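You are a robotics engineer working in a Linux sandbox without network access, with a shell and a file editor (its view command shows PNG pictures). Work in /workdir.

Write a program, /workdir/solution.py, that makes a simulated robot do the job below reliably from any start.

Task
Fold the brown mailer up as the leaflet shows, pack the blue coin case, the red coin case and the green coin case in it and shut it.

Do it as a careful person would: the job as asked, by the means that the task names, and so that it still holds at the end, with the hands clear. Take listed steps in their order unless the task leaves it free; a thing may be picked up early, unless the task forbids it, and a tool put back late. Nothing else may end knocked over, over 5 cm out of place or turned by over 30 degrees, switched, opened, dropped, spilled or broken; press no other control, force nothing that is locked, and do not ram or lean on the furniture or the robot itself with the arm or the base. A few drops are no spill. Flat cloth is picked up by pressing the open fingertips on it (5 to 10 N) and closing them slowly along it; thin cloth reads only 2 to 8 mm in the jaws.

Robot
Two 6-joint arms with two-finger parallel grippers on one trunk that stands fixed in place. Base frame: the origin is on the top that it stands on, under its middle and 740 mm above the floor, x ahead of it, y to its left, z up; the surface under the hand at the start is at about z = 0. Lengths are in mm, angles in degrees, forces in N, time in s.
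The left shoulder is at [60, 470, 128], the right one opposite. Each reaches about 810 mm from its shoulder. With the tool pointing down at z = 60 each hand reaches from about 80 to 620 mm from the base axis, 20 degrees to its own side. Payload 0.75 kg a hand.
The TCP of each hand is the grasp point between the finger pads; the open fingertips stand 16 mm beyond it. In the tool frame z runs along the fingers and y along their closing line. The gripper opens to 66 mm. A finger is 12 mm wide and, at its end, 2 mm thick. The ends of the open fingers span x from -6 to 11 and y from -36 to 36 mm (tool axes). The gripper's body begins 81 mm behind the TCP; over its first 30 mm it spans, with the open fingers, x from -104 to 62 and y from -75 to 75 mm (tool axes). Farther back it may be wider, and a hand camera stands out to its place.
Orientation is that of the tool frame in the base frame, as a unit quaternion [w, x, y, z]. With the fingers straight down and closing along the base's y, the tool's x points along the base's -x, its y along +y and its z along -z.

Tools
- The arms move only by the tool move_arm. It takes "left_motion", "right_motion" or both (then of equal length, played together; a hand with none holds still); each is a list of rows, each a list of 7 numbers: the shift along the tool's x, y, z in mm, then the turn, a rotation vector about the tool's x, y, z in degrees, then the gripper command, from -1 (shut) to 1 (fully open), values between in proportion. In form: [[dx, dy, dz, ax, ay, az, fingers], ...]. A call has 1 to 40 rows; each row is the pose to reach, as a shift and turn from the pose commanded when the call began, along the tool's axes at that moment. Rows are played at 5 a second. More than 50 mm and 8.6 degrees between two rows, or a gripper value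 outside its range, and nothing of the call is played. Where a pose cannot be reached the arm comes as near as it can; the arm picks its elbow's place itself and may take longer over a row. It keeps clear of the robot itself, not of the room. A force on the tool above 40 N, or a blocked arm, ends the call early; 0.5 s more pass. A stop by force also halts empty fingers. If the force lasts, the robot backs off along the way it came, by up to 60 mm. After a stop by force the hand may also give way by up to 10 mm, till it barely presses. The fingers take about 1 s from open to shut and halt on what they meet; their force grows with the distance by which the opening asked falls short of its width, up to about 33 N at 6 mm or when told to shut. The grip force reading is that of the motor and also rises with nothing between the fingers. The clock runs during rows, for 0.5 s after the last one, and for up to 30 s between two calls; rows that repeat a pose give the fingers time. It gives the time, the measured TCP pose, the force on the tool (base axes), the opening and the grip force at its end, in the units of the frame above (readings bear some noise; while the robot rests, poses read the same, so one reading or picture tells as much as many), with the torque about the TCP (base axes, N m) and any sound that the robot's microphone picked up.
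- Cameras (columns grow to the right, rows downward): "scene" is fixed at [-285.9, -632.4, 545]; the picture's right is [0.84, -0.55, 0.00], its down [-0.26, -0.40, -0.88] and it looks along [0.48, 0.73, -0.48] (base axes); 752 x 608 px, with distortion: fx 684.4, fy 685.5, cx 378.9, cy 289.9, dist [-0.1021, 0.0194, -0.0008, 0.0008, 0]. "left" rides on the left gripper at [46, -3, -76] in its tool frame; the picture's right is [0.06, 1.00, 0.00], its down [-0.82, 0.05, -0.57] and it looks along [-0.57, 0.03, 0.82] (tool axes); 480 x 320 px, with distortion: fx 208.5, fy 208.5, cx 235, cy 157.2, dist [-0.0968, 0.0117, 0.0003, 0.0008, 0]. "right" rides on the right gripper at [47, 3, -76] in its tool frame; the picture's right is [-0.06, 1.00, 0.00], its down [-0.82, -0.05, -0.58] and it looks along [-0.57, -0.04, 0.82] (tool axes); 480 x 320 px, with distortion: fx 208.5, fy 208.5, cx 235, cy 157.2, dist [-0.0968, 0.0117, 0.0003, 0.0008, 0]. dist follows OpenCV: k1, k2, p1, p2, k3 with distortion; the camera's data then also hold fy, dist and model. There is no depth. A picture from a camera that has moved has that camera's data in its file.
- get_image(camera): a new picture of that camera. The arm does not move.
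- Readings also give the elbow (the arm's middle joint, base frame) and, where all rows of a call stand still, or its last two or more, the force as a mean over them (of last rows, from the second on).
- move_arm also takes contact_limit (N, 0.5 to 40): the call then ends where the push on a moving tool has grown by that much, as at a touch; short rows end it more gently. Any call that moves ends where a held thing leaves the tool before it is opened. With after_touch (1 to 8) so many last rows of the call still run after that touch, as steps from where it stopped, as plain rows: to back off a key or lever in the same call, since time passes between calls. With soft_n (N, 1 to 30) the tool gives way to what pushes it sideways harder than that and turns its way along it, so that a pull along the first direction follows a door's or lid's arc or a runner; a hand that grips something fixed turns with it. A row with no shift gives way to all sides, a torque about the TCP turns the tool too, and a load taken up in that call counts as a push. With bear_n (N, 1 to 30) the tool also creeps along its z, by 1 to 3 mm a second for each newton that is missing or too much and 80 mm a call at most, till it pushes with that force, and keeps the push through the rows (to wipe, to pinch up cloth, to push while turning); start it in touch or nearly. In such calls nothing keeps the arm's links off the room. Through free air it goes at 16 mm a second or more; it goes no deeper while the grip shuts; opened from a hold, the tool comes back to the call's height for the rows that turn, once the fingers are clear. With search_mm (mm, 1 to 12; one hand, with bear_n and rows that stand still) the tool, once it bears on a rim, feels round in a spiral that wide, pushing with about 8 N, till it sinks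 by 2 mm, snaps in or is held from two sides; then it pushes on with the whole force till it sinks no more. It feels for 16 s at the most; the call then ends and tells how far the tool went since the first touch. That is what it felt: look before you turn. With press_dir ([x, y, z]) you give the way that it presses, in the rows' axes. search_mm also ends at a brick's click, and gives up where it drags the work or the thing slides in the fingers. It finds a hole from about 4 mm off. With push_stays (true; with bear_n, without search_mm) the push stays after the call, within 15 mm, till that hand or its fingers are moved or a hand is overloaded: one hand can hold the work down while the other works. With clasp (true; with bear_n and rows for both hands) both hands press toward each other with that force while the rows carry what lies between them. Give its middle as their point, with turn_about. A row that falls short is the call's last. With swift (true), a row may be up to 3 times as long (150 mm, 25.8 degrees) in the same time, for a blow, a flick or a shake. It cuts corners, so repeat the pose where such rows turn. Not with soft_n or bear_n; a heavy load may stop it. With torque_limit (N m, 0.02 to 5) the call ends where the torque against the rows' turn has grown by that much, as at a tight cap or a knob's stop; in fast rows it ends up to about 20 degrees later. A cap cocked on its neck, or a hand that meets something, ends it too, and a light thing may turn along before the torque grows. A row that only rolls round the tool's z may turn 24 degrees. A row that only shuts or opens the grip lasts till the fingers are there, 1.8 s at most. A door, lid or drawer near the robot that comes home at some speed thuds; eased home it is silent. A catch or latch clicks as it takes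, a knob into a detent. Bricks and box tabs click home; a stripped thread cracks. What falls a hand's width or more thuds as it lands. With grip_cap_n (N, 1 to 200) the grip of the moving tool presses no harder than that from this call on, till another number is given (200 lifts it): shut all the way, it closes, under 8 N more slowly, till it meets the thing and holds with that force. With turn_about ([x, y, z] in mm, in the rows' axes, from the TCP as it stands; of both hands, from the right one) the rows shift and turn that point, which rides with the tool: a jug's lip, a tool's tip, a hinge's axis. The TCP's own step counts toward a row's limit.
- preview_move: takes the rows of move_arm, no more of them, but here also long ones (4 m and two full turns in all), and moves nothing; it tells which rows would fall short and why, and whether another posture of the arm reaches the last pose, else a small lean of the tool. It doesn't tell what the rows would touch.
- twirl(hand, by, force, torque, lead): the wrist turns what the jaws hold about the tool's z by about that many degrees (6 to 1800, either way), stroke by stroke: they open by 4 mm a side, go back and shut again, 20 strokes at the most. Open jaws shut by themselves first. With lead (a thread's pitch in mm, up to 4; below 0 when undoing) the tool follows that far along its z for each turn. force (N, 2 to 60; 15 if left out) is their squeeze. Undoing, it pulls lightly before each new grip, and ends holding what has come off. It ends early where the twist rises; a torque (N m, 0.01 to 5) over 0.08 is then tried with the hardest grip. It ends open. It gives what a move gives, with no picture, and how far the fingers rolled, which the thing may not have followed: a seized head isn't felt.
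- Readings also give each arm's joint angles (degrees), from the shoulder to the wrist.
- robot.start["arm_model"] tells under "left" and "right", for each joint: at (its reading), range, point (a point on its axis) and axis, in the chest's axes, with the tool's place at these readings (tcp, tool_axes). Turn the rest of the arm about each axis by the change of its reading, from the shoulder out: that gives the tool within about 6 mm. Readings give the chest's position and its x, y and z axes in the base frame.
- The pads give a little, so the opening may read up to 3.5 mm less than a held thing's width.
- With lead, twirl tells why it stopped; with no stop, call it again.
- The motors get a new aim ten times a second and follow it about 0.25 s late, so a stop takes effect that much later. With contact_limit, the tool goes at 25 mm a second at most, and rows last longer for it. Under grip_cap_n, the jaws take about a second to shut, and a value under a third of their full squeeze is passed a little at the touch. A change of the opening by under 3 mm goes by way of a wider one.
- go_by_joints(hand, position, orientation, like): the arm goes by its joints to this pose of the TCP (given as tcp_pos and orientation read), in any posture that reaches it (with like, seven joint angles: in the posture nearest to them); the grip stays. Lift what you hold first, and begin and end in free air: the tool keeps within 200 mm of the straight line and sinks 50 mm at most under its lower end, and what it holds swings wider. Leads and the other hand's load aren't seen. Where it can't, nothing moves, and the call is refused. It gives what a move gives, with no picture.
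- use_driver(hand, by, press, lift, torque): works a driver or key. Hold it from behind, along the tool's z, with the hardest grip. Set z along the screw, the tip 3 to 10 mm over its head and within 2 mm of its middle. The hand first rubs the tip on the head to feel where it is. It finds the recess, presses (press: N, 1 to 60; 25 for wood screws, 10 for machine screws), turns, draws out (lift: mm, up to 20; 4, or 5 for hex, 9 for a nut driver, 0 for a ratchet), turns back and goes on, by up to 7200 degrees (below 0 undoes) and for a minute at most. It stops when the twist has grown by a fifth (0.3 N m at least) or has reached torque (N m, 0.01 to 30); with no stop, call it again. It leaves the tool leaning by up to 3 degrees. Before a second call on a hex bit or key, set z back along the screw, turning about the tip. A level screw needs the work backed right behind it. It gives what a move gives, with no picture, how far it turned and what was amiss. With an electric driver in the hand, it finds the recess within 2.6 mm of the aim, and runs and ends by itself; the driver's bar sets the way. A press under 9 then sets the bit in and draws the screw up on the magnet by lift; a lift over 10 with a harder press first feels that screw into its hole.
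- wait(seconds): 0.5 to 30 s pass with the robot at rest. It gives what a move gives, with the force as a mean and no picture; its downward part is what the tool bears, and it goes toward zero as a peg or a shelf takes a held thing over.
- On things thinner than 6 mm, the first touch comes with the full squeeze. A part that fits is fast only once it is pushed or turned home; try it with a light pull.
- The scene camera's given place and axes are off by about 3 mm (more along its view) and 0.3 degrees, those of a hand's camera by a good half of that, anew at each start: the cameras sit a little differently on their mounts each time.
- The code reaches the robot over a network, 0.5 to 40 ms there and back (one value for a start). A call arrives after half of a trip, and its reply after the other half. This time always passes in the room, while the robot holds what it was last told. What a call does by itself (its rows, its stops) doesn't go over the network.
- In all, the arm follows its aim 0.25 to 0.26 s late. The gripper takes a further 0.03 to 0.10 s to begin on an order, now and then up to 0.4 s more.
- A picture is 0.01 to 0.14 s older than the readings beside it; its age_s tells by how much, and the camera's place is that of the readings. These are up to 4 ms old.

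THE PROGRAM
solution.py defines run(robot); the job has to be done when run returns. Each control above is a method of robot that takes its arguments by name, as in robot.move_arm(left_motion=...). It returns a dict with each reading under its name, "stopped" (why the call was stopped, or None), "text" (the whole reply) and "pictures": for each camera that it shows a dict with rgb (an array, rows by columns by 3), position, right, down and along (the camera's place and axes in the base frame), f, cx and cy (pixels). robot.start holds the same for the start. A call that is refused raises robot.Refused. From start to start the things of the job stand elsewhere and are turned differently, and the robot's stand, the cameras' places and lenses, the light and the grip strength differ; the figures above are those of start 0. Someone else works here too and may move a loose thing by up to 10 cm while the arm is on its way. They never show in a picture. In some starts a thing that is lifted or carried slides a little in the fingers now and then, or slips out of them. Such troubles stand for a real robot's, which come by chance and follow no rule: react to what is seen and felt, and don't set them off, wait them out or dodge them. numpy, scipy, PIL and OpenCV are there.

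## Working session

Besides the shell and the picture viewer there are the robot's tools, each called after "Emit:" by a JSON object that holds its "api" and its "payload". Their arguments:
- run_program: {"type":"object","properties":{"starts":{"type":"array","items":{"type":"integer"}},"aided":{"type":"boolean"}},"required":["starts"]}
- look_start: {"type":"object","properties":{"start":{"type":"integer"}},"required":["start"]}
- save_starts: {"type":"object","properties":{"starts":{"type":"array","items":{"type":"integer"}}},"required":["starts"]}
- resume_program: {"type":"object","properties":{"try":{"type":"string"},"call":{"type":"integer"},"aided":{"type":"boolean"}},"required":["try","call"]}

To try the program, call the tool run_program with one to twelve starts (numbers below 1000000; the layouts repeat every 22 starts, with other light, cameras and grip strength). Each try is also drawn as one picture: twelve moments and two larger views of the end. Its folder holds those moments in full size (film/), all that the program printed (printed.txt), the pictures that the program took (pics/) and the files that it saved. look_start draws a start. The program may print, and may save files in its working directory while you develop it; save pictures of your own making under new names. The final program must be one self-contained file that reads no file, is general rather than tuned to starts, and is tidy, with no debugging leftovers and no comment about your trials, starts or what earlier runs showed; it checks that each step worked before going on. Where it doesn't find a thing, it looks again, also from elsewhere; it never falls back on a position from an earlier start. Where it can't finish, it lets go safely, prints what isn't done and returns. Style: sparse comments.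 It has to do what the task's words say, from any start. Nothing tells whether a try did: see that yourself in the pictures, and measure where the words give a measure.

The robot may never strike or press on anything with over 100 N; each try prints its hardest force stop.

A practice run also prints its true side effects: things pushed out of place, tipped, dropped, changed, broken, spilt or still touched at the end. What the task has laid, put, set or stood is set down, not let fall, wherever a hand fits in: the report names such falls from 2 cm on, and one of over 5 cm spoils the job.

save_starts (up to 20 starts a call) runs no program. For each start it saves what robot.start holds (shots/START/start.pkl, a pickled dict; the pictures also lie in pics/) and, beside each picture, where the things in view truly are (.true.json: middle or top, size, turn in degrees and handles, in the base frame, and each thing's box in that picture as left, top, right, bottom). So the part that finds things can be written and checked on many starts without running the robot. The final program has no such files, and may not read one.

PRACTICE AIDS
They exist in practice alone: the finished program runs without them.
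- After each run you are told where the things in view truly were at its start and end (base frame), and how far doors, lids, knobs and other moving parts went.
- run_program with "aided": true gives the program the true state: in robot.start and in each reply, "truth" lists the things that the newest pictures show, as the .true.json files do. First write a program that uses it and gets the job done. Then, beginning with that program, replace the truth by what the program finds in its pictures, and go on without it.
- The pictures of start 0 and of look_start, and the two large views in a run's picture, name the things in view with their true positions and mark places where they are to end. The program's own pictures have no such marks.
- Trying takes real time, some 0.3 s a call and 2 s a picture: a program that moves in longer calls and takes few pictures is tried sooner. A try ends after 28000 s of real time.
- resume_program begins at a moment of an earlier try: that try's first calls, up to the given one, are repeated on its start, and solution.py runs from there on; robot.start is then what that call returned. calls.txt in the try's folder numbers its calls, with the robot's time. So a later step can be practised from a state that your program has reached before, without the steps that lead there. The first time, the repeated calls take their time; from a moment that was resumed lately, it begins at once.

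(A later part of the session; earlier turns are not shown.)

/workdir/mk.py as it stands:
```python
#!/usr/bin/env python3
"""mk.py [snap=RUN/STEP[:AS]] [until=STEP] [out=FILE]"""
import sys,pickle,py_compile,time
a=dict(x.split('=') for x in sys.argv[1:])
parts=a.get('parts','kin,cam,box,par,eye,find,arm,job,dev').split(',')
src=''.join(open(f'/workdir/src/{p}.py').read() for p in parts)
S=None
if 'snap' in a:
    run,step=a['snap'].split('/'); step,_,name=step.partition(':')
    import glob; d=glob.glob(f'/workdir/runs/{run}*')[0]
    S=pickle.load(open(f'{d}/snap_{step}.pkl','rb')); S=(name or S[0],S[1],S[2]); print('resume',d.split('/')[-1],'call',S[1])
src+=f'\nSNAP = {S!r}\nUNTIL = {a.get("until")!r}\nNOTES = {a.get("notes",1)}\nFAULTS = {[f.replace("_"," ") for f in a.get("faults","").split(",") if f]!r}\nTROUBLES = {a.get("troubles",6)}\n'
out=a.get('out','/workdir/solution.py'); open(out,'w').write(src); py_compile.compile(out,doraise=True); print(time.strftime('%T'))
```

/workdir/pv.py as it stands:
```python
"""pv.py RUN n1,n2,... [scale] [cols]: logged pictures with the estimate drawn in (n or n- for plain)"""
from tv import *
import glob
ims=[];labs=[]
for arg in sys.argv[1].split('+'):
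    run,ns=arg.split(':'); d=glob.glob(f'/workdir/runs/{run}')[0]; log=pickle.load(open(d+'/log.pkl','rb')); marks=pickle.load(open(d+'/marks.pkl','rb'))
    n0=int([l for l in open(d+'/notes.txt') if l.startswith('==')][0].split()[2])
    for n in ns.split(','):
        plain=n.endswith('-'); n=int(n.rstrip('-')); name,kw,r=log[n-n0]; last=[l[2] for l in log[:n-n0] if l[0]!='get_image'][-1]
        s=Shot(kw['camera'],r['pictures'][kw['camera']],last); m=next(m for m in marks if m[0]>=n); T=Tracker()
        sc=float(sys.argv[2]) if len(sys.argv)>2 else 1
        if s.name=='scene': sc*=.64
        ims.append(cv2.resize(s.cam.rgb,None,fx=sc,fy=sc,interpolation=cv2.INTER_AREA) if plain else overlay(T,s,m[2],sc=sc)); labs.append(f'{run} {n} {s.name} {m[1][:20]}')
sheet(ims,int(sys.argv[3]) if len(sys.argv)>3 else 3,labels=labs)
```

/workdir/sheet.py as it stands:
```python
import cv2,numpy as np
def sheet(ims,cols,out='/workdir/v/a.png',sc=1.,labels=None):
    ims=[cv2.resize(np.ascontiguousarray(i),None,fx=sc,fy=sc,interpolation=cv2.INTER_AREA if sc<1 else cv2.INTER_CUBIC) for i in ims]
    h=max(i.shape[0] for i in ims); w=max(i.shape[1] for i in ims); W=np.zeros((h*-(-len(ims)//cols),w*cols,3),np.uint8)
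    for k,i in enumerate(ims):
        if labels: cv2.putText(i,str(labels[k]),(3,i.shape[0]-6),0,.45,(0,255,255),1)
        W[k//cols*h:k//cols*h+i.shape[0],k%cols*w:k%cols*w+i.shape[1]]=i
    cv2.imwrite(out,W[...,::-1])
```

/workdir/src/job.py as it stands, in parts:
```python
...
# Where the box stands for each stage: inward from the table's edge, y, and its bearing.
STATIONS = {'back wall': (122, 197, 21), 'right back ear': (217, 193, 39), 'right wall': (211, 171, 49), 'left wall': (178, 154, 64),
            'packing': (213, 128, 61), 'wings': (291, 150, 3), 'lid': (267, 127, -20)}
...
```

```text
truly, parts that move: brown mailer tuck flap turns from 90 (shut) to 0 (open) degrees: -0 at the start, -0.2 to 110.6 on the way, 87.8 at the end; brown mailer right lid wing turns from 90 (shut) to 0 (open) degrees: 0 at the start, 0 to 171.4 on the way, 99.2 at the end; brown mailer lid turns from 90 (shut) to 0 (open) degrees: -0 at the start, -0 to 91.4 on the way, 91.4 at the end; brown mailer right back ear turns from 90 (shut) to 0 (open) degrees: 0 at the start, -29 to 151.5 on the way, 89.5 at the end; brown mailer back wall turns from 90 (shut) to 0 (open) degrees: -0 at the start, -0 to 148.4 on the way, 89.9 at the end; brown mailer left lid wing turns from 90 (shut) to 0 (open) degrees: 0 at the start, 0 to 172 on the way, 99.7 at the end; brown mailer left back ear turns from 90 (shut) to 0 (open) degrees: 0 at the start, -12.2 to 163.7 on the way, 89.5 at the end; brown mailer right inner wall turns from 90 (shut) to 0 (open) degrees: 0 at the start, 0 to 119.1 on the way, 98.1 at the end
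Letting go: the red coin case is not where it was.

start 93: the program ran to its end; ended at 584 s after 415 calls; force stops 0; side effects: none; picture: runs/065_start93/film.png
truly, at the start (base frame, mm): brown mailer middle [126.0, 250.0, 2.0], turned -86.0 degrees; blue coin case middle [68.0, -147.0, 12.0], turned -85.0 degrees; brown mailer inside top [130.0, 250.0, 3.0], turned -86.0 degrees; red coin case middle [153.0, -144.0, 12.0], turned -93.0 degrees; green coin case middle [238.0, -141.0, 12.0], turned -82.0 degrees; brown mailer lid middle [293.0, 262.0, 2.0], turned to 0.3 degrees (shut 90.0, open 0.0); brown mailer tuck flap middle [372.0, 268.0, 3.0], turned to 0.1 degrees (shut 90.0, open 0.0); brown mailer right back ear middle [217.0, 142.0, 2.0], turned to -0.0 degrees (shut 90.0, open 0.0); brown mailer right lid wing middle [301.0, 159.0, 2.0], turned to -0.0 degrees (shut 90.0, open 0.0); brown mailer right inner wall middle [139.0, 64.0, 2.0], turned to -0.0 degrees (shut 90.0, open 0.0); brown mailer left lid wing middle [286.0, 365.0, 2.0], turned to -0.0 degrees (shut 90.0, open 0.0); brown mailer back wall middle [210.0, 256.0, 2.0], turned to 0.2 degrees (shut 90.0, open 0.0); brown mailer right wall top middle [137.0, 95.0, 2.0], turned to -0.0 degrees (shut 90.0, open 0.0); red cloth middle [432.0, 180.0, 10.0], its own corners [[387.0, 373.0, 1.0], [374.0, -13.0, 1.0], [503.0, -13.0, 1.0], [478.0, 375.0, 2.0]], 41% lying open; brown mailer right outer wall middle [135.0, 128.0, 2.0], turned to 0.0 degrees (shut 90.0, open 0.0); grey goods tray middle [153.0, -144.0, 6.0], turned -88.0 degrees
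truly, at the end (base frame, mm): brown mailer middle [202.0, 123.0, 2.0], turned -109.0 degrees; brown mailer back wall middle [255.0, 105.0, 31.0], turned to 88.7 degrees (shut 90.0, open 0.0); brown mailer lid middle [204.0, 122.0, 59.0], turned to 91.6 degrees (shut 90.0, open 0.0); brown mailer right back ear middle [203.0, 28.0, 30.0], turned to 89.5 degrees (shut 90.0, open 0.0); brown mailer tuck flap middle [152.0, 140.0, 33.0], turned to 87.3 degrees (shut 90.0, open 0.0); brown mailer right lid wing middle [178.0, 48.0, 38.0], turned to 99.4 degrees (shut 90.0, open 0.0); brown mailer front wall middle [147.0, 142.0, 30.0], turned to 86.1 degrees (shut 90.0, open 0.0); brown mailer right wall top middle [172.0, 38.0, 60.0], turned to 80.2 degrees (shut 90.0, open 0.0); brown mailer right inner wall middle [174.0, 41.0, 32.0], turned to 99.0 degrees (shut 90.0, open 0.0); brown mailer right outer wall middle [171.0, 34.0, 31.0], turned to 89.6 degrees (shut 90.0, open 0.0); brown mailer left wall top middle [231.0, 208.0, 60.0], turned to 85.8 degrees (shut 90.0, open 0.0); brown mailer right front ear middle [141.0, 48.0, 31.0], turned to 89.5 degrees (shut 90.0, open 0.0); brown mailer left inner wall middle [229.0, 205.0, 32.0], turned to 93.5 degrees (shut 90.0, open 0.0); brown mailer left outer wall middle [232.0, 212.0, 31.0], turned to 89.5 degrees (shut 90.0, open 0.0); red cloth middle [443.0, 185.0, 7.0], its own corners [[359.0, 381.0, 1.0], [377.0, 6.0, 1.0], [501.0, -11.0, 1.0], [490.0, 375.0, 2.0]], 50% lying open; grey goods tray middle [153.0, -144.0, 6.0], turned -88.0 degrees
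truly, parts that move: brown mailer lid turns from 90 (shut) to 0 (open) degrees: 0.3 at the start, 0.1 to 91.6 on the way, 91.6 at the end; brown mailer tuck flap turns from 90 (shut) to 0 (open) degrees: 0.1 at the start, -1.3 to 105.7 on the way, 87.3 at the end; brown mailer right back ear turns from 90 (shut) to 0 (open) degrees: -0 at the start, -27.9 to 151.4 on the way, 89.5 at the end; brown mailer right lid wing turns from 90 (shut) to 0 (open) degrees: -0 at the start, -0 to 171.5 on the way, 99.4 at the end; brown mailer right inner wall turns from 90 (shut) to 0 (open) degrees: -0 at the start, -0.1 to 116.3 on the way, 99 at the end; brown mailer left lid wing turns from 90 (shut) to 0 (open) degrees: -0 at the start, -0 to 169.9 on the way, 98.4 at the end; brown mailer back wall turns from 90 (shut) to 0 (open) degrees: 0.2 at the start, 0 to 148.3 on the way, 88.7 at the end; brown mailer right wall top turns from 90 (shut) to 0 (open) degrees: -0 at the start, -0.2 to 94.9 on the way, 80.2 at the end
Letting go: the green coin case is not where it was.
```

```bash
cd /workdir && for d in runs/065_*; do echo "$d: $(grep -c TROUBLE $d/notes.txt) troubles; $(grep -o 'blue\[[^]]*\]' $d/notes.txt | tail -1) $(grep -o 'red\[[^]]*\]' $d/notes.txt | tail -1) $(grep -o 'green\[[^]]*\]' $d/notes.txt | tail -1); clicks $(grep -o click $d/notes.txt | wc -l); weak $(grep -c weak $d/notes.txt); $(grep '   #' $d/notes.txt | grep -v click | cut -c1-110 | head -3 | tr '\n' '|')"; done; grep -n -B8 -A14 "out of reach" runs/065_start67/notes.txt | cut -c1-240 | head -70
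```

```text
runs/065_start66: 0 troubles; blue[-2 34 11 0 0] red[ 1 -30 11 0 0] green[ 0 2 27 -90 0]; clicks 4; weak 0; 
runs/065_start67: 2 troubles; blue[13 30 11 0 0] red[ 0 -29 11 0 0] green[1 -2 27 0 0]; clicks 4; weak 0;    # 209 left hand out of reach, approached as far as the arm can: row 7 (row 7: the arm would meet the robot'|   # 215 left hand out of reach, approached as far as the arm can: row 1 (row 1: the arm would meet the robot'|
runs/065_start68: 0 troubles; blue[1 27 11 -7 0] red[ 1 -30 11 0 0] green[ 0 -1 27 -90 0]; clicks 4; weak 1; 
runs/065_start69: 0 troubles; blue[4 34 11 -1 0] red[ 2 -30 11 -1 0] green[ 2 0 27 -90 0]; clicks 4; weak 1; 
runs/065_start70: 0 troubles; blue[1 34 11 -2 0] red[-2 -29 11 0 0] green[ 1 -2 27 -90 0]; clicks 4; weak 0; 
runs/065_start72: 1 troubles; blue[-3 30 11 0 0] red[-0 -31 13 1 1] green[-1 -0 27 -90 0]; clicks 4; weak 0; 
runs/065_start73: 0 troubles; blue[3 31 11 -2 0] red[ 2 -28 11 0 0] green[2 -1 27 0 0]; clicks 4; weak 0; 
runs/065_start74: 0 troubles; blue[1 33 11 -2 0] red[ 2 -27 11 0 0] green[ 1 2 27 -90 0]; clicks 4; weak 1; 
runs/065_start75: 0 troubles; blue[ 1 30 11 -12 0] red[ 1 -27 11 -1 0] green[ 0 1 27 -90 0]; clicks 4; weak 0; 
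runs/065_start76: 0 troubles; blue[3 32 11 -3 0] red[ 1 -26 11 0 0] green[-0 1 27 1 0]; clicks 4; weak 1; 
runs/065_start77: 1 troubles; blue[1 33 11 0 0] red[ 5 -24 11 -1 0] green[0 4 27 0 0]; clicks 4; weak 0; 
runs/065_start93: 1 troubles; blue[1 30 11 -7 0] red[ 4 -28 11 1 0] green[ 0 0 27 -90 0]; clicks 4; weak 1; 
65-[193] front ear held [103 149 64] d[-8 1 -0.1] Lfe=165 | l miss[0.6 -0 -0.3] F[-6 0 -2] g0.0 | r miss[-2.8 -3.8 -0.2] F[3 -0 6] g8.4
66-[196] check<ear<left_front_ear [103 149 64] d[-7.9 0.7 0 ] Lfe=94 Rinner=101!98 | r miss[-3 -3.7 -0.2] F[2 -1 5] g8.4 q=169/0.63  26 24 22
67-== left_wall 196 268.0 495
68-[198] raise_flap<roll_wall<side_wall<left_wall [103 148 64] d[-8.2 0.5 -0.1] Rinner=101!98 | r miss[-3 -3.7 -0.2] F[0 -0 5] g8.4 q=156/0.64 
69-[203] raise_flap<roll_wall<side_wall<left_wall [103 150 64] d[-7.1 0.3 0.4] Linner=3 Louter=7 Ltop=4 Rinner=101!98 q=167/0.64 
70-[206] raise_flap<roll_wall<side_wall<left_wall [103 151 64] d[-7.2 0.5 0.1] Linner=6!13 Louter=86!81 Ltop=7!10 Rinner=101!98 q=179/0.67  34 22
71-[206] flap up [103 151 64] | l miss[0.4 -0.3 1.1] F[-1 1 -3] g30.0 | r miss[-0.3 -2.3 -0 ] F[-9 -4 7] g8.4
72-[208] rolled [103 151 64] d[-7.2 0.5 0.1] Linner=13 Louter=90 Ltop=65 | l miss[-0.3 1 0.6] F[7 2 3] g28.0 | r miss[-0.3 -2.1 -0 ] F[-9 -4 7] g8.4
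73:   # 209 left hand out of reach, approached as far as the arm can: row 7 (row 7: the arm would meet the robot's body; short by 0.0 mm and 4.0 degrees)
74:TROUBLE Stuck('out of reach') left_wall:1307 side_wall:1281 roll_wall:1266 follow:650 play:648
75-[212] trouble [103 151 64] d[-7.2 0.5 0.1] Linner=9 Ltop=70 | l miss[0 0 0] F[5 2 0] g4.1 | r miss[-0.2 -2 -0 ] F[-8 -4 8] g8.4
76:   # 215 left hand out of reach, approached as far as the arm can: row 1 (row 1: the arm would meet the robot's body; short by 19.0 mm and 3.0 degrees)
77:While withdrawing, out of reach.
78-[221] find_box [141 135 68] d[-6.8 -0.2 0.7] Linner=2!15 Louter=50 Ltop=38 Rtop=78!82 tuck=1 q=122/0.71  22 14 18 19 16 23 22 25 12 24 16 22 17 20 5
79-[225] take_side<hold_for_left_side<left_wall [140 135 68] d[-7.9 0.3 0.8] Linner=2!14 Rtop=78!82 q=108/0.73 
80-[229] take_side<hold_for_left_side<left_wall [140 135 68] d[-8.8 0.2 -0.2] Linner=2!15 Rinner=102!98 Rtop=78!82 q=43/0.74 
81-[234] rolled [101 154 64] d[-8 3 0] Linner=11 Louter=90 Ltop=92 | l miss[0.4 -0.9 -0 ] F[0 -0 4] g52.5 | r miss[-0.6 -0.4 0 ] F[2 -0 14] g8.2
82-[236] half down [101 154 64] d[-8 3 0] Linner=37 Ltop=96 | l miss[0.3 -1.1 1.3] F[-7 -3 1] g42.2 | r miss[-0.5 -0.4 0 ] F[0 -1 13] g8.2
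83-[239] squeezed [101 154 64] d[-7 3 0] Lfe=90 Linner=103 Ltop=77 | l miss[-0.2 -1.9 1.9] F[0 -3 14] g9.8 | r miss[-0.3 0.1 -0.3] F[-1 0 12] g8.2
84-   # 241 heard: click, click
85-[242] rocked [101 154 64] d[-7 3 0] Linner=100 Ltop=80 | l miss[-0 -2.5 0.5] F[5 3 6] g12.4 | r miss[-0.2 0 -0.4] F[-0 -1 12] g8.2
86-[246] check<side_wall<left_wall [101 152 65] d[-6.8 1.2 0.7] Rinner=102!98 Rtop=78!82 q=59/0.71  14 4 -0
87-== blue_coin_case 247 335.3 624
88-[253] to_packing<pack [137 126 61] d[-6.9 0.2 0.5] Rinner=101!98 Rtop=78!82 q=183/0.68 
89-[257]   case blue [ 182.  -257.5   47. ] ([169.0, -271.0, 12.0], 46.0)
90-[259]   case blue [ 178.  -252.5   49. ] ([169.0, -271.0, 12.0], 46.0) 0.69 0.06
91-      room 10.0 10.0
```

```bash
cd /workdir && sed -n '1,12p;87,135p' runs/065_start67/notes.txt | cut -c1-200; grep -h "edge" runs/065_*/notes.txt | cut -c1-140; grep -h "blue_coin_case" -A3 runs/065_*/notes.txt | grep -o "d\[[^]]*\]"
```

```text
== finding_the_mailer 0 0.0 0
[4] find_box<survey [45 185 -14] d[-11.1 -9 4.5] q=172/0.64  22 -4 -3 -7 21
[6] survey [46 191 -16] d[-9.5 -3.2 1.7] q=159/0.68 
[9] survey [44 195 -17] d[-11.7 0.6 1 ] q=168/0.64 
[11] survey [44 195 -17] d[-11.7 0.5 1.1] q=150/0.63 
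      edge -77.0 [ 0.4 -0.2  0.1  0.2  2.8 -4.9] [-0.4 -0.2  0.4  3.   1.6 -0.7]
== freeing_it_of_the_cloth 12 20.3 29
[14] free_of_cloth [43 194 -17] d[-12.8 -0.2 1.1] q=207/0.66 
[16]   cloth 0 
== front_wall 16 25.3 37
[18] lay_out<front_wall [46 196 -17] d[-9.9 1.9 1.1] q=162/0.65 
      touch left 0.6 0.5 [-1.5  3.3 12.9]
== blue_coin_case 247 335.3 624
[253] to_packing<pack [137 126 61] d[-6.9 0.2 0.5] Rinner=101!98 Rtop=78!82 q=183/0.68 
[257]   case blue [ 182.  -257.5   47. ] ([169.0, -271.0, 12.0], 46.0)
[259]   case blue [ 178.  -252.5   49. ] ([169.0, -271.0, 12.0], 46.0) 0.69 0.06
      room 10.0 10.0
[261]   case blue [ 178.5 -251.5   46. ] ([169.0, -271.0, 12.0], 46.0) 0.66 0.32
      room 10.0 10.0
[265] over box [137 126 61] d[-9.9 -8.8 -0.5] blue[14 23 84 -1 1] | l miss[0.8 0.3 4.9] F[-1 -1 0] g63.4 | r miss[0.6 0.3 0.5] F[-15 -8 -3] g45.4
      slid 0.0 0.54 45.4
[271] look_inside<pack [141 138 60] d[-7.3 0.1 0.2] blue[12 23 11 0 0] Lbe=90 Rinner=101!98 Rtop=78!81 | l miss[1 0.3 5.1] F[-2 -1 -0] g63.4 q=103/0.69  22 22
      inside {'blue': 239}
== red_coin_case 272 372.3 682
[275]   case red [  99.  -210.5   39. ] ([111.0, -208.0, 12.0], 38.0)
[277]   case red [ 102.5 -208.    38. ] ([111.0, -208.0, 12.0], 38.0) 0.97 0.46
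      room 11.0 11.0
[279]   case red [ 102.5 -208.    38. ] ([111.0, -208.0, 12.0], 38.0) 0.97 0.48
      room 11.0 11.0
[283] over box [141 138 60] d[-7.3 0.1 0.2] red[-3 -28 81 0 1] | l miss[1.3 0.2 5.9] F[0 0 -0] g63.4 | r miss[-0.5 0.7 -0.9] F[-14 -6 -3] g42.8
      slid -2.0 0.79 42.8
[289] look_inside<pack [141 139 60] d[-7.4 0.7 0.3] blue[13 30 11 0 0] Rinner=101!98 Rtop=78!81 red[ 0 -29 11 0 0] | l miss[1.4 0.3 5.9] F[-0 0 1] g63.4 q=125/0.70 
      inside {'blue': 178, 'red': 183}
== green_coin_case 290 402.8 725
[293]   case green [  45. -146.   51.] ([54.0, -146.0, 12.0], 49.0)
[295]   case green [  45.5 -145.    49. ] ([54.0, -146.0, 12.0], 49.0) 0.9 0.65
      room 11.0 11.0
[297]   case green [  38.5 -145.5   42. ] ([102.0, -197.0, 12.0], 40.0) 0.02 0.0
TROUBLE Stuck('the green coin case is not where it was') <lambda>:1573 pack:1394 pick:1379
[300] trouble [141 139 60] d[-7.4 0.7 0.3] | l miss[1.4 0.3 6 ] F[-2 -1 -1] g63.4 | r miss[-0.4 0.3 0.9] F[0 1 3] g66.4
[310] find_box [140 137 60] d[-7.5 -0.6 0.4] Rinner=101!98 Rtop=78!81 q=113/0.72  27 17 25 1 8
[314]   case green [  92.5 -196.5  131. ] ([102.0, -197.0, 12.0], 40.0)
[316]   case green [  93.5 -197.5  130. ] ([102.0, -197.0, 12.0], 40.0) 0.91 0.59
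      room 11.0 11.0
[318]   case green [  93.5 -196.5  131. ] ([102.0, -197.0, 12.0], 40.0) 0.9 0.55
      room 11.0 11.0
[322] over box [140 137 60] d[-7.5 -0.6 0.4] green[-8 -2 82 0 1] | r miss[-1.7 -0.1 -0.7] F[-15 -8 -3] g42.7
      slid -4.4 0.76 42.7
[328] look_inside<pack [140 139 60] d[-8 0.7 0.4] Rinner=101!98 Rtop=78!82 green[1 -2 27 0 0] q=112/0.70 
      inside {'blue': 154, 'red': 189, 'green': 191}
== left_wing 329 458.1 805
[331] take_side<left_wing [140 138 60] d[-8.3 0.2 0.1] Rinner=101!98 Rtop=78!82 q=59/0.64 
[335] take_side<left_wing [140 138 60] d[-8.4 -0.1 0.1] Rinner=102!98 Rtop=78!82 q=40/0.69 
[340] wing<left_wing [214 148 3] d[-8.2 -0.3 0.4] Ltop=80!77 Rinner=102!98 Rtop=78!82 q=78/0.65 
[342] wing 90 [214 148 3] d[-5.2 -1.3 -1.6] Linner=97 Lwing=97 Ltop=82 lid=13 | l miss[-0.6 0.4 -2 ] F[6 3 -1] g60.4 | r miss[-0.1 0.4 0 ] F[-1 -3 10] g8.5
[347] check<wing<left_wing [213 149 4] d[-7.7 -0.4 -0.2] back=89!86 Linner=97!101 Lwing=100 Ltop=82!78 lid=6!9 Rinner=102!98 Rtop=78!82 q=167/0.70  33 28 28
== right_wing 347 485.8 865
[349] take_side<hold_left_wall<right_wing [213 149 4] d[-8.1 -0 -0.2] Linner=97!101 Ltop=82!78 Rinner=102!98 Rtop=78!82 q=87/0.70 
[353] take_side<hold_left_wall<right_wing [213 149 4] d[-8 -0.4 -0.1] Linner=98!101 Ltop=83!78 Rinner=102!98 Rtop=78!82 q=67/0.65 
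[358] wing<right_wing [213 149 4] d[-7.9 -0 -0.2] Linner=98!100 Ltop=83!78 q=80/0.67 
[360] wing 90 [213 149 4] d[-2.9 -0 3.8] Rinner=98 Rwing=82 Rtop=82 | l miss[0.4 2 -0.2] F[-3 1 12] g8.6 | r miss[1.6 -2.4 -0.2] F[-4 -10 3] g59.5
      edge -66.5 [ 0.5  0.3  0.2 -3.5 -0.3  2.6] [-0.2  0.1 -0.1  2.1 -0.2  0.2]
      edge -77.0 [ 0.4 -0.2  0.1  0.2  2.8 -4.9] [-0.4 -0.2  0.4  3.   1.6 -0.7]
      edge -64.0 [-1.1  0.   0.1  1.8  1.2  0.3] [ 1.   0.6  0.6 -3.1 -0.8  1. ]
      edge -72.0 [ 1.   0.2  0.2 -2.6 -0.2 -0.3] [ 0.4 -0.2 -0.3  2.1 -0.7 -4.5]
      edge -59.5 [ 0.3  0.3 -0.1 -2.8 -1.3 -1.4] [ 0.1  0.5  0.1 -0.6 -1.8 -1.1]
      edge -64.0 [-0.3 -0.2 -0.   1.9  1.1 -0.2] [-0.7 -0.   0.   3.1  0.4 -2.2]
      edge -66.5 [ 0.2  0.3  0.2  0.6 -0.2 -0.2] [ 0.   0.3  0.3 -1.1  0.9  2.4]
      edge -67.5 [ 0.5  0.3  0.4 -1.2  0.   1.8] [-0.1 -0.1  0.1  0.6  0.1 -1.3]
      edge -68.5 [ 0.2  0.3 -0.  -0.6  0.4  2.2] [ 0.5  0.2 -0.1 -0.5 -0.8 -1.9]
      edge -67.5 [-0.4 -0.1 -0.   0.   1.9  0.6] [ 0.2 -0.3 -0.5  1.8 -0.6  0. ]
      edge -63.5 [ 0.5  0.3 -0.5 -1.  -1.4  1.5] [-0.4  0.6  0.5 -1.8  0.6  0.8]
      edge -66.0 [-0.5  0.2  0.4  2.4 -0.6  1.7] [ 0.6 -0.2 -0.3  0.  -1.1  0.3]
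d[3.2 1.5 0.6]
d[-6.9 0.2 0.5]
d[-0.9 -4.4 0.5]
d[2.7 3 -0.5]
d[6.4 0.4 -0.1]
d[1.2 -2.9 0.4]
d[-2.2 -1.9 -0.3]
d[0.2 0.6 0.3]
d[-1 0.4 -0.1]
d[-1.5 -1 1 ]
d[2.1 -2.5 -0.8]
d[1.4 0.2 0.5]
```

```bash
cd /workdir && cat fake.py | head -80; grep -h "would meet" runs/0[5-6]*/notes.txt | cut -c1-200
```

```text
"""Runs the job against a kinematic stand-in and reports the least clearances."""
import sys,pickle,subprocess,os
import des3, numpy as np
from des3 import clear
subprocess.run(['python3','/workdir/mk.py','out=/tmp/sol.py']+[a for a in sys.argv[1:] if a.startswith(('until','parts','snap','faults','troubles'))],check=True,stdout=subprocess.DEVNULL)
opt=dict(a.split('=') for a in sys.argv[1:])
G={}; exec(open('/tmp/sol.py').read(),G)
class Fake:
    fake=1
    class Refused(Exception): pass
    def __init__(s,n):
        s.start=pickle.load(open(f'/workdir/shots/{n}/start.pkl','rb')); s.r=dict(s.start); s.t=0; s.job=None
        import json,glob
        for f in glob.glob(f'/workdir/shots/{n}/**/*.true.json',recursive=True):
            d=json.load(open(f)); d=d if isinstance(d,list) else d.get('things',d)
            for t in d:
                if 'coin case' in t['name'] and 'yaw' in t: s.__dict__.setdefault('cases',{})[t['name'].split()[0]]=np.array([*t['centre'][:2],t['yaw']],float)
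                if t['name']=='brown mailer': s.place0=np.array([*t['centre'][:2],(t['yaw']+270)%360-180],float)
        s.frames=[]
    def local(s,job,x):
        B=G['rz'](job.place[2]); return [*(B.T@(x[:3]-[*job.place[:2],0])),x[3]-job.place[2],*(B[:2,:2].T@x[4:6]),x[6]]
    def wait(s,seconds): s.t+=seconds; return dict(s.r,t=s.t,text='',stopped=None)
    def go_by_joints(s,hand,**kw):
        s.t+=2; p,R=np.array(kw['position']),G['q2R'](kw['orientation']); s.r[hand+'_tcp_pos']=p.tolist(); s.r[hand+'_orientation']=kw['orientation']; s.r[hand+'_joint angles']=kw['like']
        return dict(s.r,t=s.t,text='',stopped=None)
    def move_arm(s,**kw):
        job=s.job
        if 'snap' in opt and not s.t: s.r=dict(job.rig.last)
        for a in (job.left,job.right):
            if a.hand+'_motion' not in kw: continue
            s.t+=(len(kw[a.hand+'_motion'])*.2+.5)/sum(k.endswith('motion') for k in kw)
            p,R=G['fk'](a.hand,a.q_aim); z=a.aim[2]
            s.r[a.hand+'_tcp_pos']=p.tolist(); s.r[a.hand+'_orientation']=G['R2q'](R); s.r[a.hand+'_joint angles']=np.insert(a.q_aim,2,0).tolist()
            s.r[a.hand+'_ft_force']=[0,0,3-a.aim[9] if a.aim[9] else 3+(9 if any(f.function=='press' and z<f.frame.f_locals['z'] for f in inspect.stack()) else 0)]; s.r[a.hand+'_finger_gap']=max(a.aim[6],44 if any(f.function in ('pack','put_case_back') for f in inspect.stack()) else 8 if any(f.function=='take_side' for f in inspect.stack()) else 2)
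        return dict(s.r,t=s.t,text='heard: click'*any(f.function=='side_wall' and f.frame.f_locals.get('more',0)>=int(opt.get('more',2)) for f in inspect.stack()),stopped=None)
fk=Fake(int(opt.get('start',7))); lim=float(opt.get('lim',12))
J=G['Job']
def f_look(self,*arms,moved=0,guesses=([],)):
    for part in guesses[0]: self.tracker.expect(*part)
J.look=f_look; J.log=J.log_case=J.shoot=lambda *a:None
def f_note(self,tag,*a):
    if tag in G['FAULTS']: G['FAULTS'].remove(tag); print('FAULT',tag); raise G['Stuck'](tag)
J.note=f_note; J.trouble=lambda s,e:print('TROUBLE',e)
def f_locate(self,shots,r,t,guesses):
    if not hasattr(fk,'found'): fk.found=1; self.x[G['PLACE']]=fk.place0
    else:
        self.x[G['PLACE']]=fk.keep-[30,0,0]*np.array(any(f.function=='free_of_cloth' for f in inspect.stack()))
        for part in guesses[0 if fk.job.least==79 else int(opt.get('g',2))%len(guesses)]: self.expect(*part)
    return True
fb=J.find_box
def f_fb(self): fk.keep=self.place; return fb(self)
J.find_box=f_fb
G['Tracker'].locate=f_locate; G['table_edge']=lambda *a:-64.5
class C: rgb=np.ones(3)
G['Tracker'].placed=lambda *a:C
G['coloured']=lambda rgb,c:c
def f_sample(cam,c,pts):
    fs=[f.function for f in inspect.stack()]
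    if not isinstance(c,str): return np.ones((*pts.shape[:2],3))
    if 'look_inside' in fs:
        fr=next(f.frame for f in inspect.stack() if f.function=='pack').f_locals
        if 'down' in fr: fk.__dict__.setdefault('packed',set()).add(fr['colour'])
        pl=next(f.frame for f in inspect.stack() if f.function=='look_inside').f_locals['plan']
        return (c in getattr(fk,'packed',()))*(np.abs(pl[...,1]-{'blue':27,'red':-27,'green':0}[c])<22)*1.
    if 'push_cloth_back' in fs:
        fk.pushes=getattr(fk,'pushes',0)+1
        return (pts[...,0]>[320,330,400][min(fk.pushes-1,2)])*(np.abs(pts[...,1]-[280,60,0][min(fk.pushes-1,2)])<20)*1.
    return (pts[...,0]>372)*1.
G['sample']=f_sample
class FV:
    def room(self,*a): return np.array([26,26])
    def __init__(s,*a): pass
    def fit(s,colour,floor,at,*a): return (.9,.5,fk.cases[colour]) if floor<9 else (.8,.3,np.r_[at,0])
G['CaseView']=FV; G['find_case']=lambda v,colour,f:fk.cases[colour]
init=G['Job'].__init__
def init2(self,robot): init(self,robot); fk.job=self
G['Job'].__init__=init2
play=G['Arm'].play
import inspect
def play2(self,rows0,**kw):
   # 48 left hand out of reach, approached as far as the arm can: row 1 (row 1: the arm would meet the robot's body; short by 7.0 mm and 1.0 degrees)
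   # 209 left hand out of reach, approached as far as the arm can: row 7 (row 7: the arm would meet the robot's body; short by 0.0 mm and 4.0 degrees)
   # 215 left hand out of reach, approached as far as the arm can: row 1 (row 1: the arm would meet the robot's body; short by 19.0 mm and 3.0 degrees)
```

```bash
cd /workdir && cat des3.py | head -60; sed -n 80,140p fake.py; python3 fake.py start=1 lim=25 2>&1 | grep -i "left_wall\|left_front\|left_back\|hold_for_left" | cut -c1-200
```

```text
from geo import *
exec(open('src/paths.py').read())
from des2 import H, sheet
def nm(n): return n if isinstance(n,str) else n[0]+'RL'[n[1]>0]
def seg(a,b,n=14): return a+(b-a)*np.linspace(0,1,n)[:,None]
def arm_world(hand,x,c,yaw):
    p,R,g=H(x); B=rz(yaw); p=B@p+[*c,0]; R=B@R
    q=ik(hand,p-R@TIP,R)
    if q is None: return None
    pts=chain(hand,q)[0]
    return dict(p=p,R=R,g=g,q=q,links=np.vstack([seg(pts[1],pts[2]),seg(pts[2],pts[3])]),D=np.linalg.norm(pts[3]-SHOULDER[hand]),rad=np.linalg.norm((pts[3]-SHOULDER[hand])[:2]),
        pts=np.vstack([h[2] for h in hulls(g).values()])@R.T+p)
def clear(A,hands,c,yaw,touch={},F=None):
    F=F or fold(A); o={}; W={}
    for h,x in hands.items():
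        w=W[h]=arm_world(h,x,c,yaw); k=h[0].upper()
        if w is None: o[k+':reach']=-50; continue
        o[k+':reach']=(604-w['D'])*1.0; o[k+':near']=(w['rad']-135)*.6
        o[k+':lim']=min((w['q']-LIMITS[:,0]).min(),(LIMITS[:,1]-w['q']).min())*2
        P=w['pts']; r=np.hypot(P[:,0],P[:,1])
        o[k+':pole']=min((r-np.where(P[:,2]<70,52,23)).min(),np.hypot(*w['links'][:,:2].T).min()-23-32)
        for hh,S in SHOULDER.items():
            r=np.hypot(*(P[:,:2]-S[:2]).T); o[k+':base'+hh[0]]=np.where(P[:,2]<200,r-np.where(P[:,2]<40,125,105),99).min()
        o[k+':table']=to_table(*H(x))[0]
        T=np.array([[415,y,z] for y in (363,394,425,456) for z in (20,50,70,84)]); o[k+':tubes']=dist(T,w['p'],w['R'],w['g'])[0]-14
        T=np.array([[350,y,7] for y in (363,394,425)]); o[k+':caps']=dist(T,w['p'],w['R'],w['g'])[0]-18
        p,R,g=H(x)
        for n,(Q,t) in F.items():
            X=CL[n]@Q.T+t
            if X[:,2].max()<4: continue
            d,part=dist(X,p,R,g,above=touch.get((h,n),0))
            if (h,n) in touch and part.startswith('f'): d+=10
            if d<60: o[f'{k}:{nm(n)}/{part}']=d-1.5
    for n,(Q,t) in F.items():
        X=(CL[n]@Q.T+t)@rz(yaw).T+[*c,0]; X=X[X[:,2]>20]
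        if len(X): o['card:'+nm(n)+'/base']=np.hypot(*(X[:,:2]-[60,470]).T).min()-105; o['card:'+nm(n)+'/pole']=np.hypot(*X[:,:2].T).min()-45
    if len(W)==2 and all(W.values()):
        d,k=hand_hand(H(hands['left']),H(hands['right'])); o['hands/'+k]=d
        a,b=W['left'],W['right']
        o['links']=min(dist(a['links'],b['p'],b['R'],b['g'])[0]-32,dist(b['links'],a['p'],a['R'],a['g'])[0]-32,np.linalg.norm(a['links'][:,None]-b['links'],axis=2).min()-64)
    return o
def show(tag,o,n=5,lim=40): print(tag,' '.join(f'{k}={v:.0f}' for k,v in sorted(o.items(),key=lambda t:t[1])[:n] if v<lim))
def optimise(make,x0,sig,c,yaw,it=150,cap=30,seed=0,lo=None,hi=None):
    rng=np.random.default_rng(seed); x0=np.array(x0,float); sig=np.array(sig,float)
    def sc(x):
        v=np.array([min(v,cap) for A,hands,touch in make(x) for v in clear(A,hands,c,yaw,touch).values()])
        return -np.log(np.exp(-v[v<cap]/5).sum()+1e-9)*5-.3*(((x-x0)/(sig+1e-9))**2).mean()
    x=x0; b=sc(x)
    for i in range(it):
        y=x+sig*rng.normal(size=len(x))*(rng.random(len(x))<.45)*(1-.75*i/it)
        if lo is not None: y=np.clip(y,lo,hi)
        s=sc(y)
        if s>b: x,b=y,s
    print('best',x.round(),round(b,1))
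    for A,hands,touch in make(x): show('  '+str({nm(k):round(v) for k,v in A.items()}),clear(A,hands,c,yaw,touch))
    return x
def play2(self,rows0,**kw):
    rows={self:rows0}
    job=fk.job; n=max(map(len,rows.values())); worst={}; F=des3.fold(job.angles)
    for i in range(n if not any(f.function in ('carry',) for f in inspect.stack()) else 0):
        hands={a.hand:fk.local(job,(rows[a][min(i,len(rows[a])-1)] if a in rows else a.aim)) for a in (job.left,job.right)}
        for k,v in clear(job.angles,hands,job.place[:2],job.place[2],F=F).items():
            if k[0] in 'LR' and not any(a.hand[0].upper()==k[0] for a in rows): continue
            if '/' in k and k[0] in 'LR' and not kw.get('swift') and k.split('/')[1][0] in 'f': continue
            if v<worst.get(k,(lim,))[0]: worst[k]=(v,i)
    if worst:
        fr=[f for f in inspect.stack()[1:] if 'self' in f.frame.f_locals and f.frame.f_locals['self'] is job]
        print(f'  t={fk.t:.0f}','<'.join(f.function for f in fr),'swift' if kw.get('swift') else '',f'n={n}',' '.join(f'{k}={v:.0f}@{i}' for k,(v,i) in sorted(worst.items(),key=lambda t:t[1])[:6]))
    return play(self,rows0,**kw)
G['Arm'].play=play2
os.makedirs('/tmp/fk',exist_ok=True); os.chdir('/tmp/fk'); G['run'](fk); print(''.join(l for l in open('notes.txt') if l.startswith(('ERROR','GAVE','== end'))))
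  t=229 let_wall_go<hold_for_left_side<left_back_ear<attempt swift n=4 L:front earL/f1=14@0 L:front/f1=14@0
  t=230 hold_for_left_side<left_back_ear<attempt swift n=10 L:front/f1=16@0 L:front earL/f1=17@0 L:front earL/f-1=24@1
  t=233 take_side<hold_for_left_side<left_back_ear<attempt swift n=3 R:outerR/f1=13@1 R:topR/f1=13@1 R:innerR/f-1=13@2 R:topR/f-1=14@0 R:front earR/f-1=16@2 R:pole=17@2
  t=234 take_side<hold_for_left_side<left_back_ear<attempt  n=4 R:pole=21@0
  t=240 ear<left_back_ear<attempt swift n=4 L:table=15@3 L:back earL/f-1=22@3
  t=242 ear<left_back_ear<attempt  n=16 hands/rail=9@15 L:pole=11@15 L:front earL/rail=11@14 L:wingL/cam=13@10 L:front/rail=13@14 L:wingL/rail=14@7
  t=248 ear<left_back_ear<attempt  n=6 L:pole=11@1 L:front earL/rail=12@0 L:front/rail=13@0 L:wingL/cam=15@4 L:lid/cam=17@0 hands/rail=20@0
  t=250 ear<left_back_ear<attempt swift n=4 L:wingL/cam=19@0
  t=251 ear<left_front_ear<attempt swift n=6 L:front earL/f-1=22@4
  t=253 ear<left_front_ear<attempt  n=16 L:front earL/g-1=7@14 L:wingL/cam=22@15 L:lid/cam=23@15 L:tuck/cam=24@15
  t=260 ear<left_front_ear<attempt  n=5 L:front earL/g-1=7@0 L:wingL/cam=24@0
  t=261 ear<left_front_ear<attempt swift n=7 L:back earL/f-1=17@0 L:front earL/g-1=22@0
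  t=264 raise_flap<roll_wall<side_wall<left_wall<attempt  n=3 R:lim=15@2
  t=268 raise_flap<roll_wall<side_wall<left_wall<attempt  n=3 R:lim=19@0
  t=272 roll_wall<side_wall<left_wall<attempt  n=8 L:innerL/g-1=-13@7 L:pole=3@7 L:tuck/cam=21@0 L:topL/g-1=21@7
  t=274 roll_wall<side_wall<left_wall<attempt  n=11 L:innerL/g-1=-14@0 L:pole=-5@3 hands/rail=11@8 L:topL/g-1=23@0
  t=277 roll_wall<side_wall<left_wall<attempt  n=6 L:pole=-3@2 L:front/g-1=18@5 hands/rail=18@4
  t=278 side_wall<left_wall<attempt  n=4 L:innerL/g-1=-10@3 hands/rail=10@2 L:pole=10@0 L:front/g1=14@3 L:lid/cam=23@2 L:wingL/cam=23@1
  t=280 side_wall<left_wall<attempt  n=1 L:innerL/g-1=-11@0 hands/rail=12@0 L:front/g1=14@0 L:pole=15@0 L:lid/cam=23@0 L:wingL/cam=23@0
  t=280 side_wall<left_wall<attempt  n=4 L:innerL/g-1=-14@0 L:pole=14@3 L:front/g1=15@0 L:front/g-1=16@3 hands/rail=18@0 L:wingL/cam=23@3
  t=282 side_wall<left_wall<attempt  n=6 L:innerL/g-1=-14@2 hands/rail=6@5 L:front/g1=13@4 L:pole=15@0 L:front/g-1=16@0 L:lid/cam=23@3
  t=283 side_wall<left_wall<attempt  n=2 L:innerL/g-1=-13@0 hands/rail=6@0 L:pole=15@0 L:lid/cam=23@0 L:wingL/cam=23@0
  t=284 side_wall<left_wall<attempt  n=3 L:innerL/rail=-6@2 L:innerL/g-1=-5@0 hands/rail=12@0 L:front/g1=13@0 L:pole=14@2 L:front/g-1=17@2
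  t=285 side_wall<left_wall<attempt swift n=4 L:innerL/rail=2@0 L:pole=3@3 L:topL/f-1=5@0 L:innerL/f-1=5@1 L:outerL/f-1=5@0 L:back earL/f-1=14@0
  t=287 left_wall<attempt swift n=7 L:pole=7@0 L:tuck/f1=15@4 L:tuck/cam=21@1
```

```bash
cd /workdir && python3 pv.py 065_start67:256-,259-,261-,266- 1.5 2
```

```text
(no output)
```

View /workdir/v/a.png

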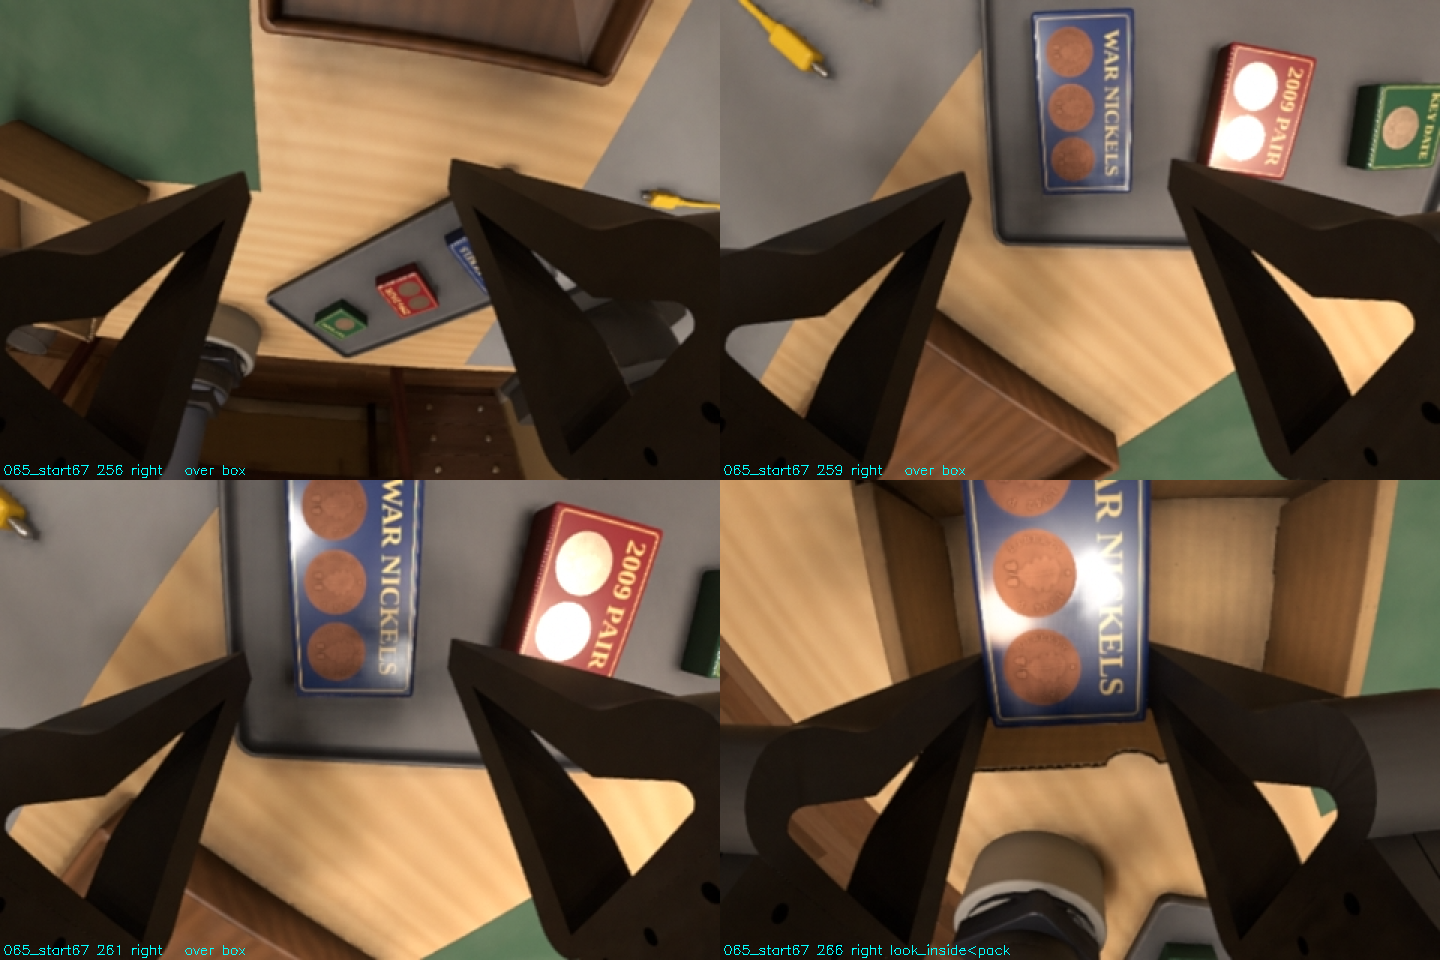

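```bash
cd /workdir && cat t14.py | head -30; cat tv.py | head -20
```

```text
from tv import *
import glob,base64,re
for d in sorted(glob.glob('runs/061_*')):
    log=pickle.load(open(d+'/log.pkl','rb')); marks=pickle.load(open(d+'/marks.pkl','rb'))
    for l in open(d+'/notes.txt'):
        m=re.match(r'\[(\d+)\]   case (\w+) \[(.*?)\] (.*\)) 0',l)
        if not m: continue
        n,c,place=int(m[1]),m[2],np.array(m[3].split(),float); x=[k for k in marks if k[0]<=n][-1][2]; T=Tracker(); T.x=x.copy()
        for h in HANDS: T.x[PLAY[h]]=0
        s=Shot('right',log[n][2]['pictures']['right'],log[n-1][2]); v=CaseView(s,T.placed(s))
        tr={t['name'].split()[0]:np.array(t['centre'][:2]) for t in log[n][2]['truth'] if 'coin case' in t['name'] and t['centre'][1]<0}
        out=f"{d[9:]} {n} {c} {v.room(c,np.r_[place[:2],0,place[2]])} {[round(np.linalg.norm(p-tr[c])-45) for k,p in tr.items() if k!=c]}"
        if log[n+1][2].get('stopped'):
            for k in (n+4,):
                s=Shot('right',log[k][2]['pictures']['right'],log[n+1][2]); v=CaseView(s,T.placed(s)); out+=str(v.fit(c,TRAY,place[:2],place[2:],4))
        print(out)
"""Offline helpers for the tracker."""
import time,sys,pickle
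for f in 'kin cam box par eye find arm'.split(): exec(open(f'/workdir/src/{f}.py').read())
from data import *
from sheet import sheet
np.set_printoptions(precision=1,suppress=True,linewidth=200)
def truth_state(d,T):
    b=d['box']; x=T.x
    x[:6]=[*b['centre'][:2],0,0,0,(b['yaw']+270)%360-180]
    for n,i in ANGLE.items(): x[i]=d['angles'].get(n,0)
    return x
def overlay(T,shot,x,share=None,col=(0,255,0),im=None,sc=1):
    im=cv2.resize(shot.cam.rgb,None,fx=sc,fy=sc,interpolation=cv2.INTER_CUBIC) if im is None else im
    uv,along,line,width,J=T.edges(shot,x)
    if len(uv)<1: return im
    at,worth=shot.peaks(uv,along,line,width,6); ok=((np.abs(at)<np.hypot(1.2,.7*width)[:,None])*worth).max(1)>.3
    for p,a,o,l in zip(uv,along,ok,line):
        p=(p+.5)*sc-.5
        cv2.line(im,tuple(np.int32((p-a*1.5*sc)*16)),tuple(np.int32((p+a*1.5*sc)*16)),((0,255,255) if l else col) if o else (255,0,255),1,cv2.LINE_AA,4)
    return im
```

```bash
cd /workdir && sed -i "s/'left wall': (178, 154, 64)/'left wall': (184, 162, 64)/" src/job.py && python3 fake.py start=1 lim=20 2>&1 | grep -i "left_wall\|left_front\|left_back\|hold_for_left\|to_packing" | cut -c1-200
```

```text
  t=229 let_wall_go<hold_for_left_side<left_back_ear<attempt swift n=4 L:front earL/f1=14@0 L:front/f1=14@0
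  t=230 hold_for_left_side<left_back_ear<attempt swift n=10 L:front/f1=16@0 L:front earL/f1=17@0
  t=233 take_side<hold_for_left_side<left_back_ear<attempt swift n=3 R:outerR/f1=13@1 R:topR/f1=13@1 R:innerR/f-1=13@2 R:topR/f-1=14@0 R:front earR/f-1=16@2 R:pole=17@2
  t=240 ear<left_back_ear<attempt swift n=4 L:table=15@3 L:basel=20@3
  t=242 ear<left_back_ear<attempt  n=16 hands/rail=9@15 L:front earL/rail=11@14 L:wingL/cam=13@10 L:front/rail=13@14 L:wingL/rail=14@7 L:lid/cam=14@15
  t=248 ear<left_back_ear<attempt  n=6 L:front earL/rail=12@0 L:front/rail=13@0 L:wingL/cam=15@4 L:lid/cam=17@0 hands/rail=20@0
  t=250 ear<left_back_ear<attempt swift n=4 L:wingL/cam=19@0
  t=253 ear<left_front_ear<attempt  n=16 L:front earL/g-1=7@14
  t=260 ear<left_front_ear<attempt  n=5 L:front earL/g-1=7@0
  t=261 ear<left_front_ear<attempt swift n=7 L:back earL/f-1=17@0
  t=264 raise_flap<roll_wall<side_wall<left_wall<attempt  n=3 R:lim=14@2
  t=268 raise_flap<roll_wall<side_wall<left_wall<attempt  n=3 R:lim=18@0
  t=272 roll_wall<side_wall<left_wall<attempt  n=8 L:innerL/g-1=-13@7 L:pole=11@7
  t=274 roll_wall<side_wall<left_wall<attempt  n=11 L:innerL/g-1=-14@0 L:pole=5@3 hands/rail=11@8
  t=277 roll_wall<side_wall<left_wall<attempt  n=6 L:pole=6@1 L:front/g-1=18@5 hands/rail=18@4
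  t=278 side_wall<left_wall<attempt  n=4 L:innerL/g-1=-10@3 hands/rail=10@2 L:front/g1=14@3 L:pole=20@0
  t=280 side_wall<left_wall<attempt  n=1 L:innerL/g-1=-11@0 hands/rail=12@0 L:front/g1=14@0
  t=280 side_wall<left_wall<attempt  n=4 L:innerL/g-1=-14@0 L:front/g1=15@0 L:front/g-1=16@3 hands/rail=18@0
  t=282 side_wall<left_wall<attempt  n=6 L:innerL/g-1=-14@2 hands/rail=6@5 L:front/g1=13@4 L:front/g-1=16@0
  t=283 side_wall<left_wall<attempt  n=2 L:innerL/g-1=-13@0 hands/rail=6@0
  t=284 side_wall<left_wall<attempt  n=3 L:innerL/rail=-6@2 L:innerL/g-1=-5@0 hands/rail=12@0 L:front/g1=13@0 L:front/g-1=17@2
  t=285 side_wall<left_wall<attempt swift n=4 L:innerL/rail=2@0 L:topL/f-1=5@0 L:innerL/f-1=5@1 L:outerL/f-1=5@0 L:pole=12@3 L:back earL/f-1=14@0
  t=287 left_wall<attempt swift n=7 L:pole=16@0 L:tuck/f1=17@4
  t=292 let_wall_go<to_packing<pack<<lambda><attempt swift n=4 R:front/f-1=11@0 R:outerR/f1=12@1 R:topR/f1=12@1 R:innerR/f-1=12@0 R:topR/f-1=13@3 R:front earR/f-1=15@0
  t=293 to_packing<pack<<lambda><attempt swift n=6 R:topR/f-1=16@0 R:innerR/f-1=16@0 R:outerR/f-1=17@0 R:front earR/f-1=19@0
```

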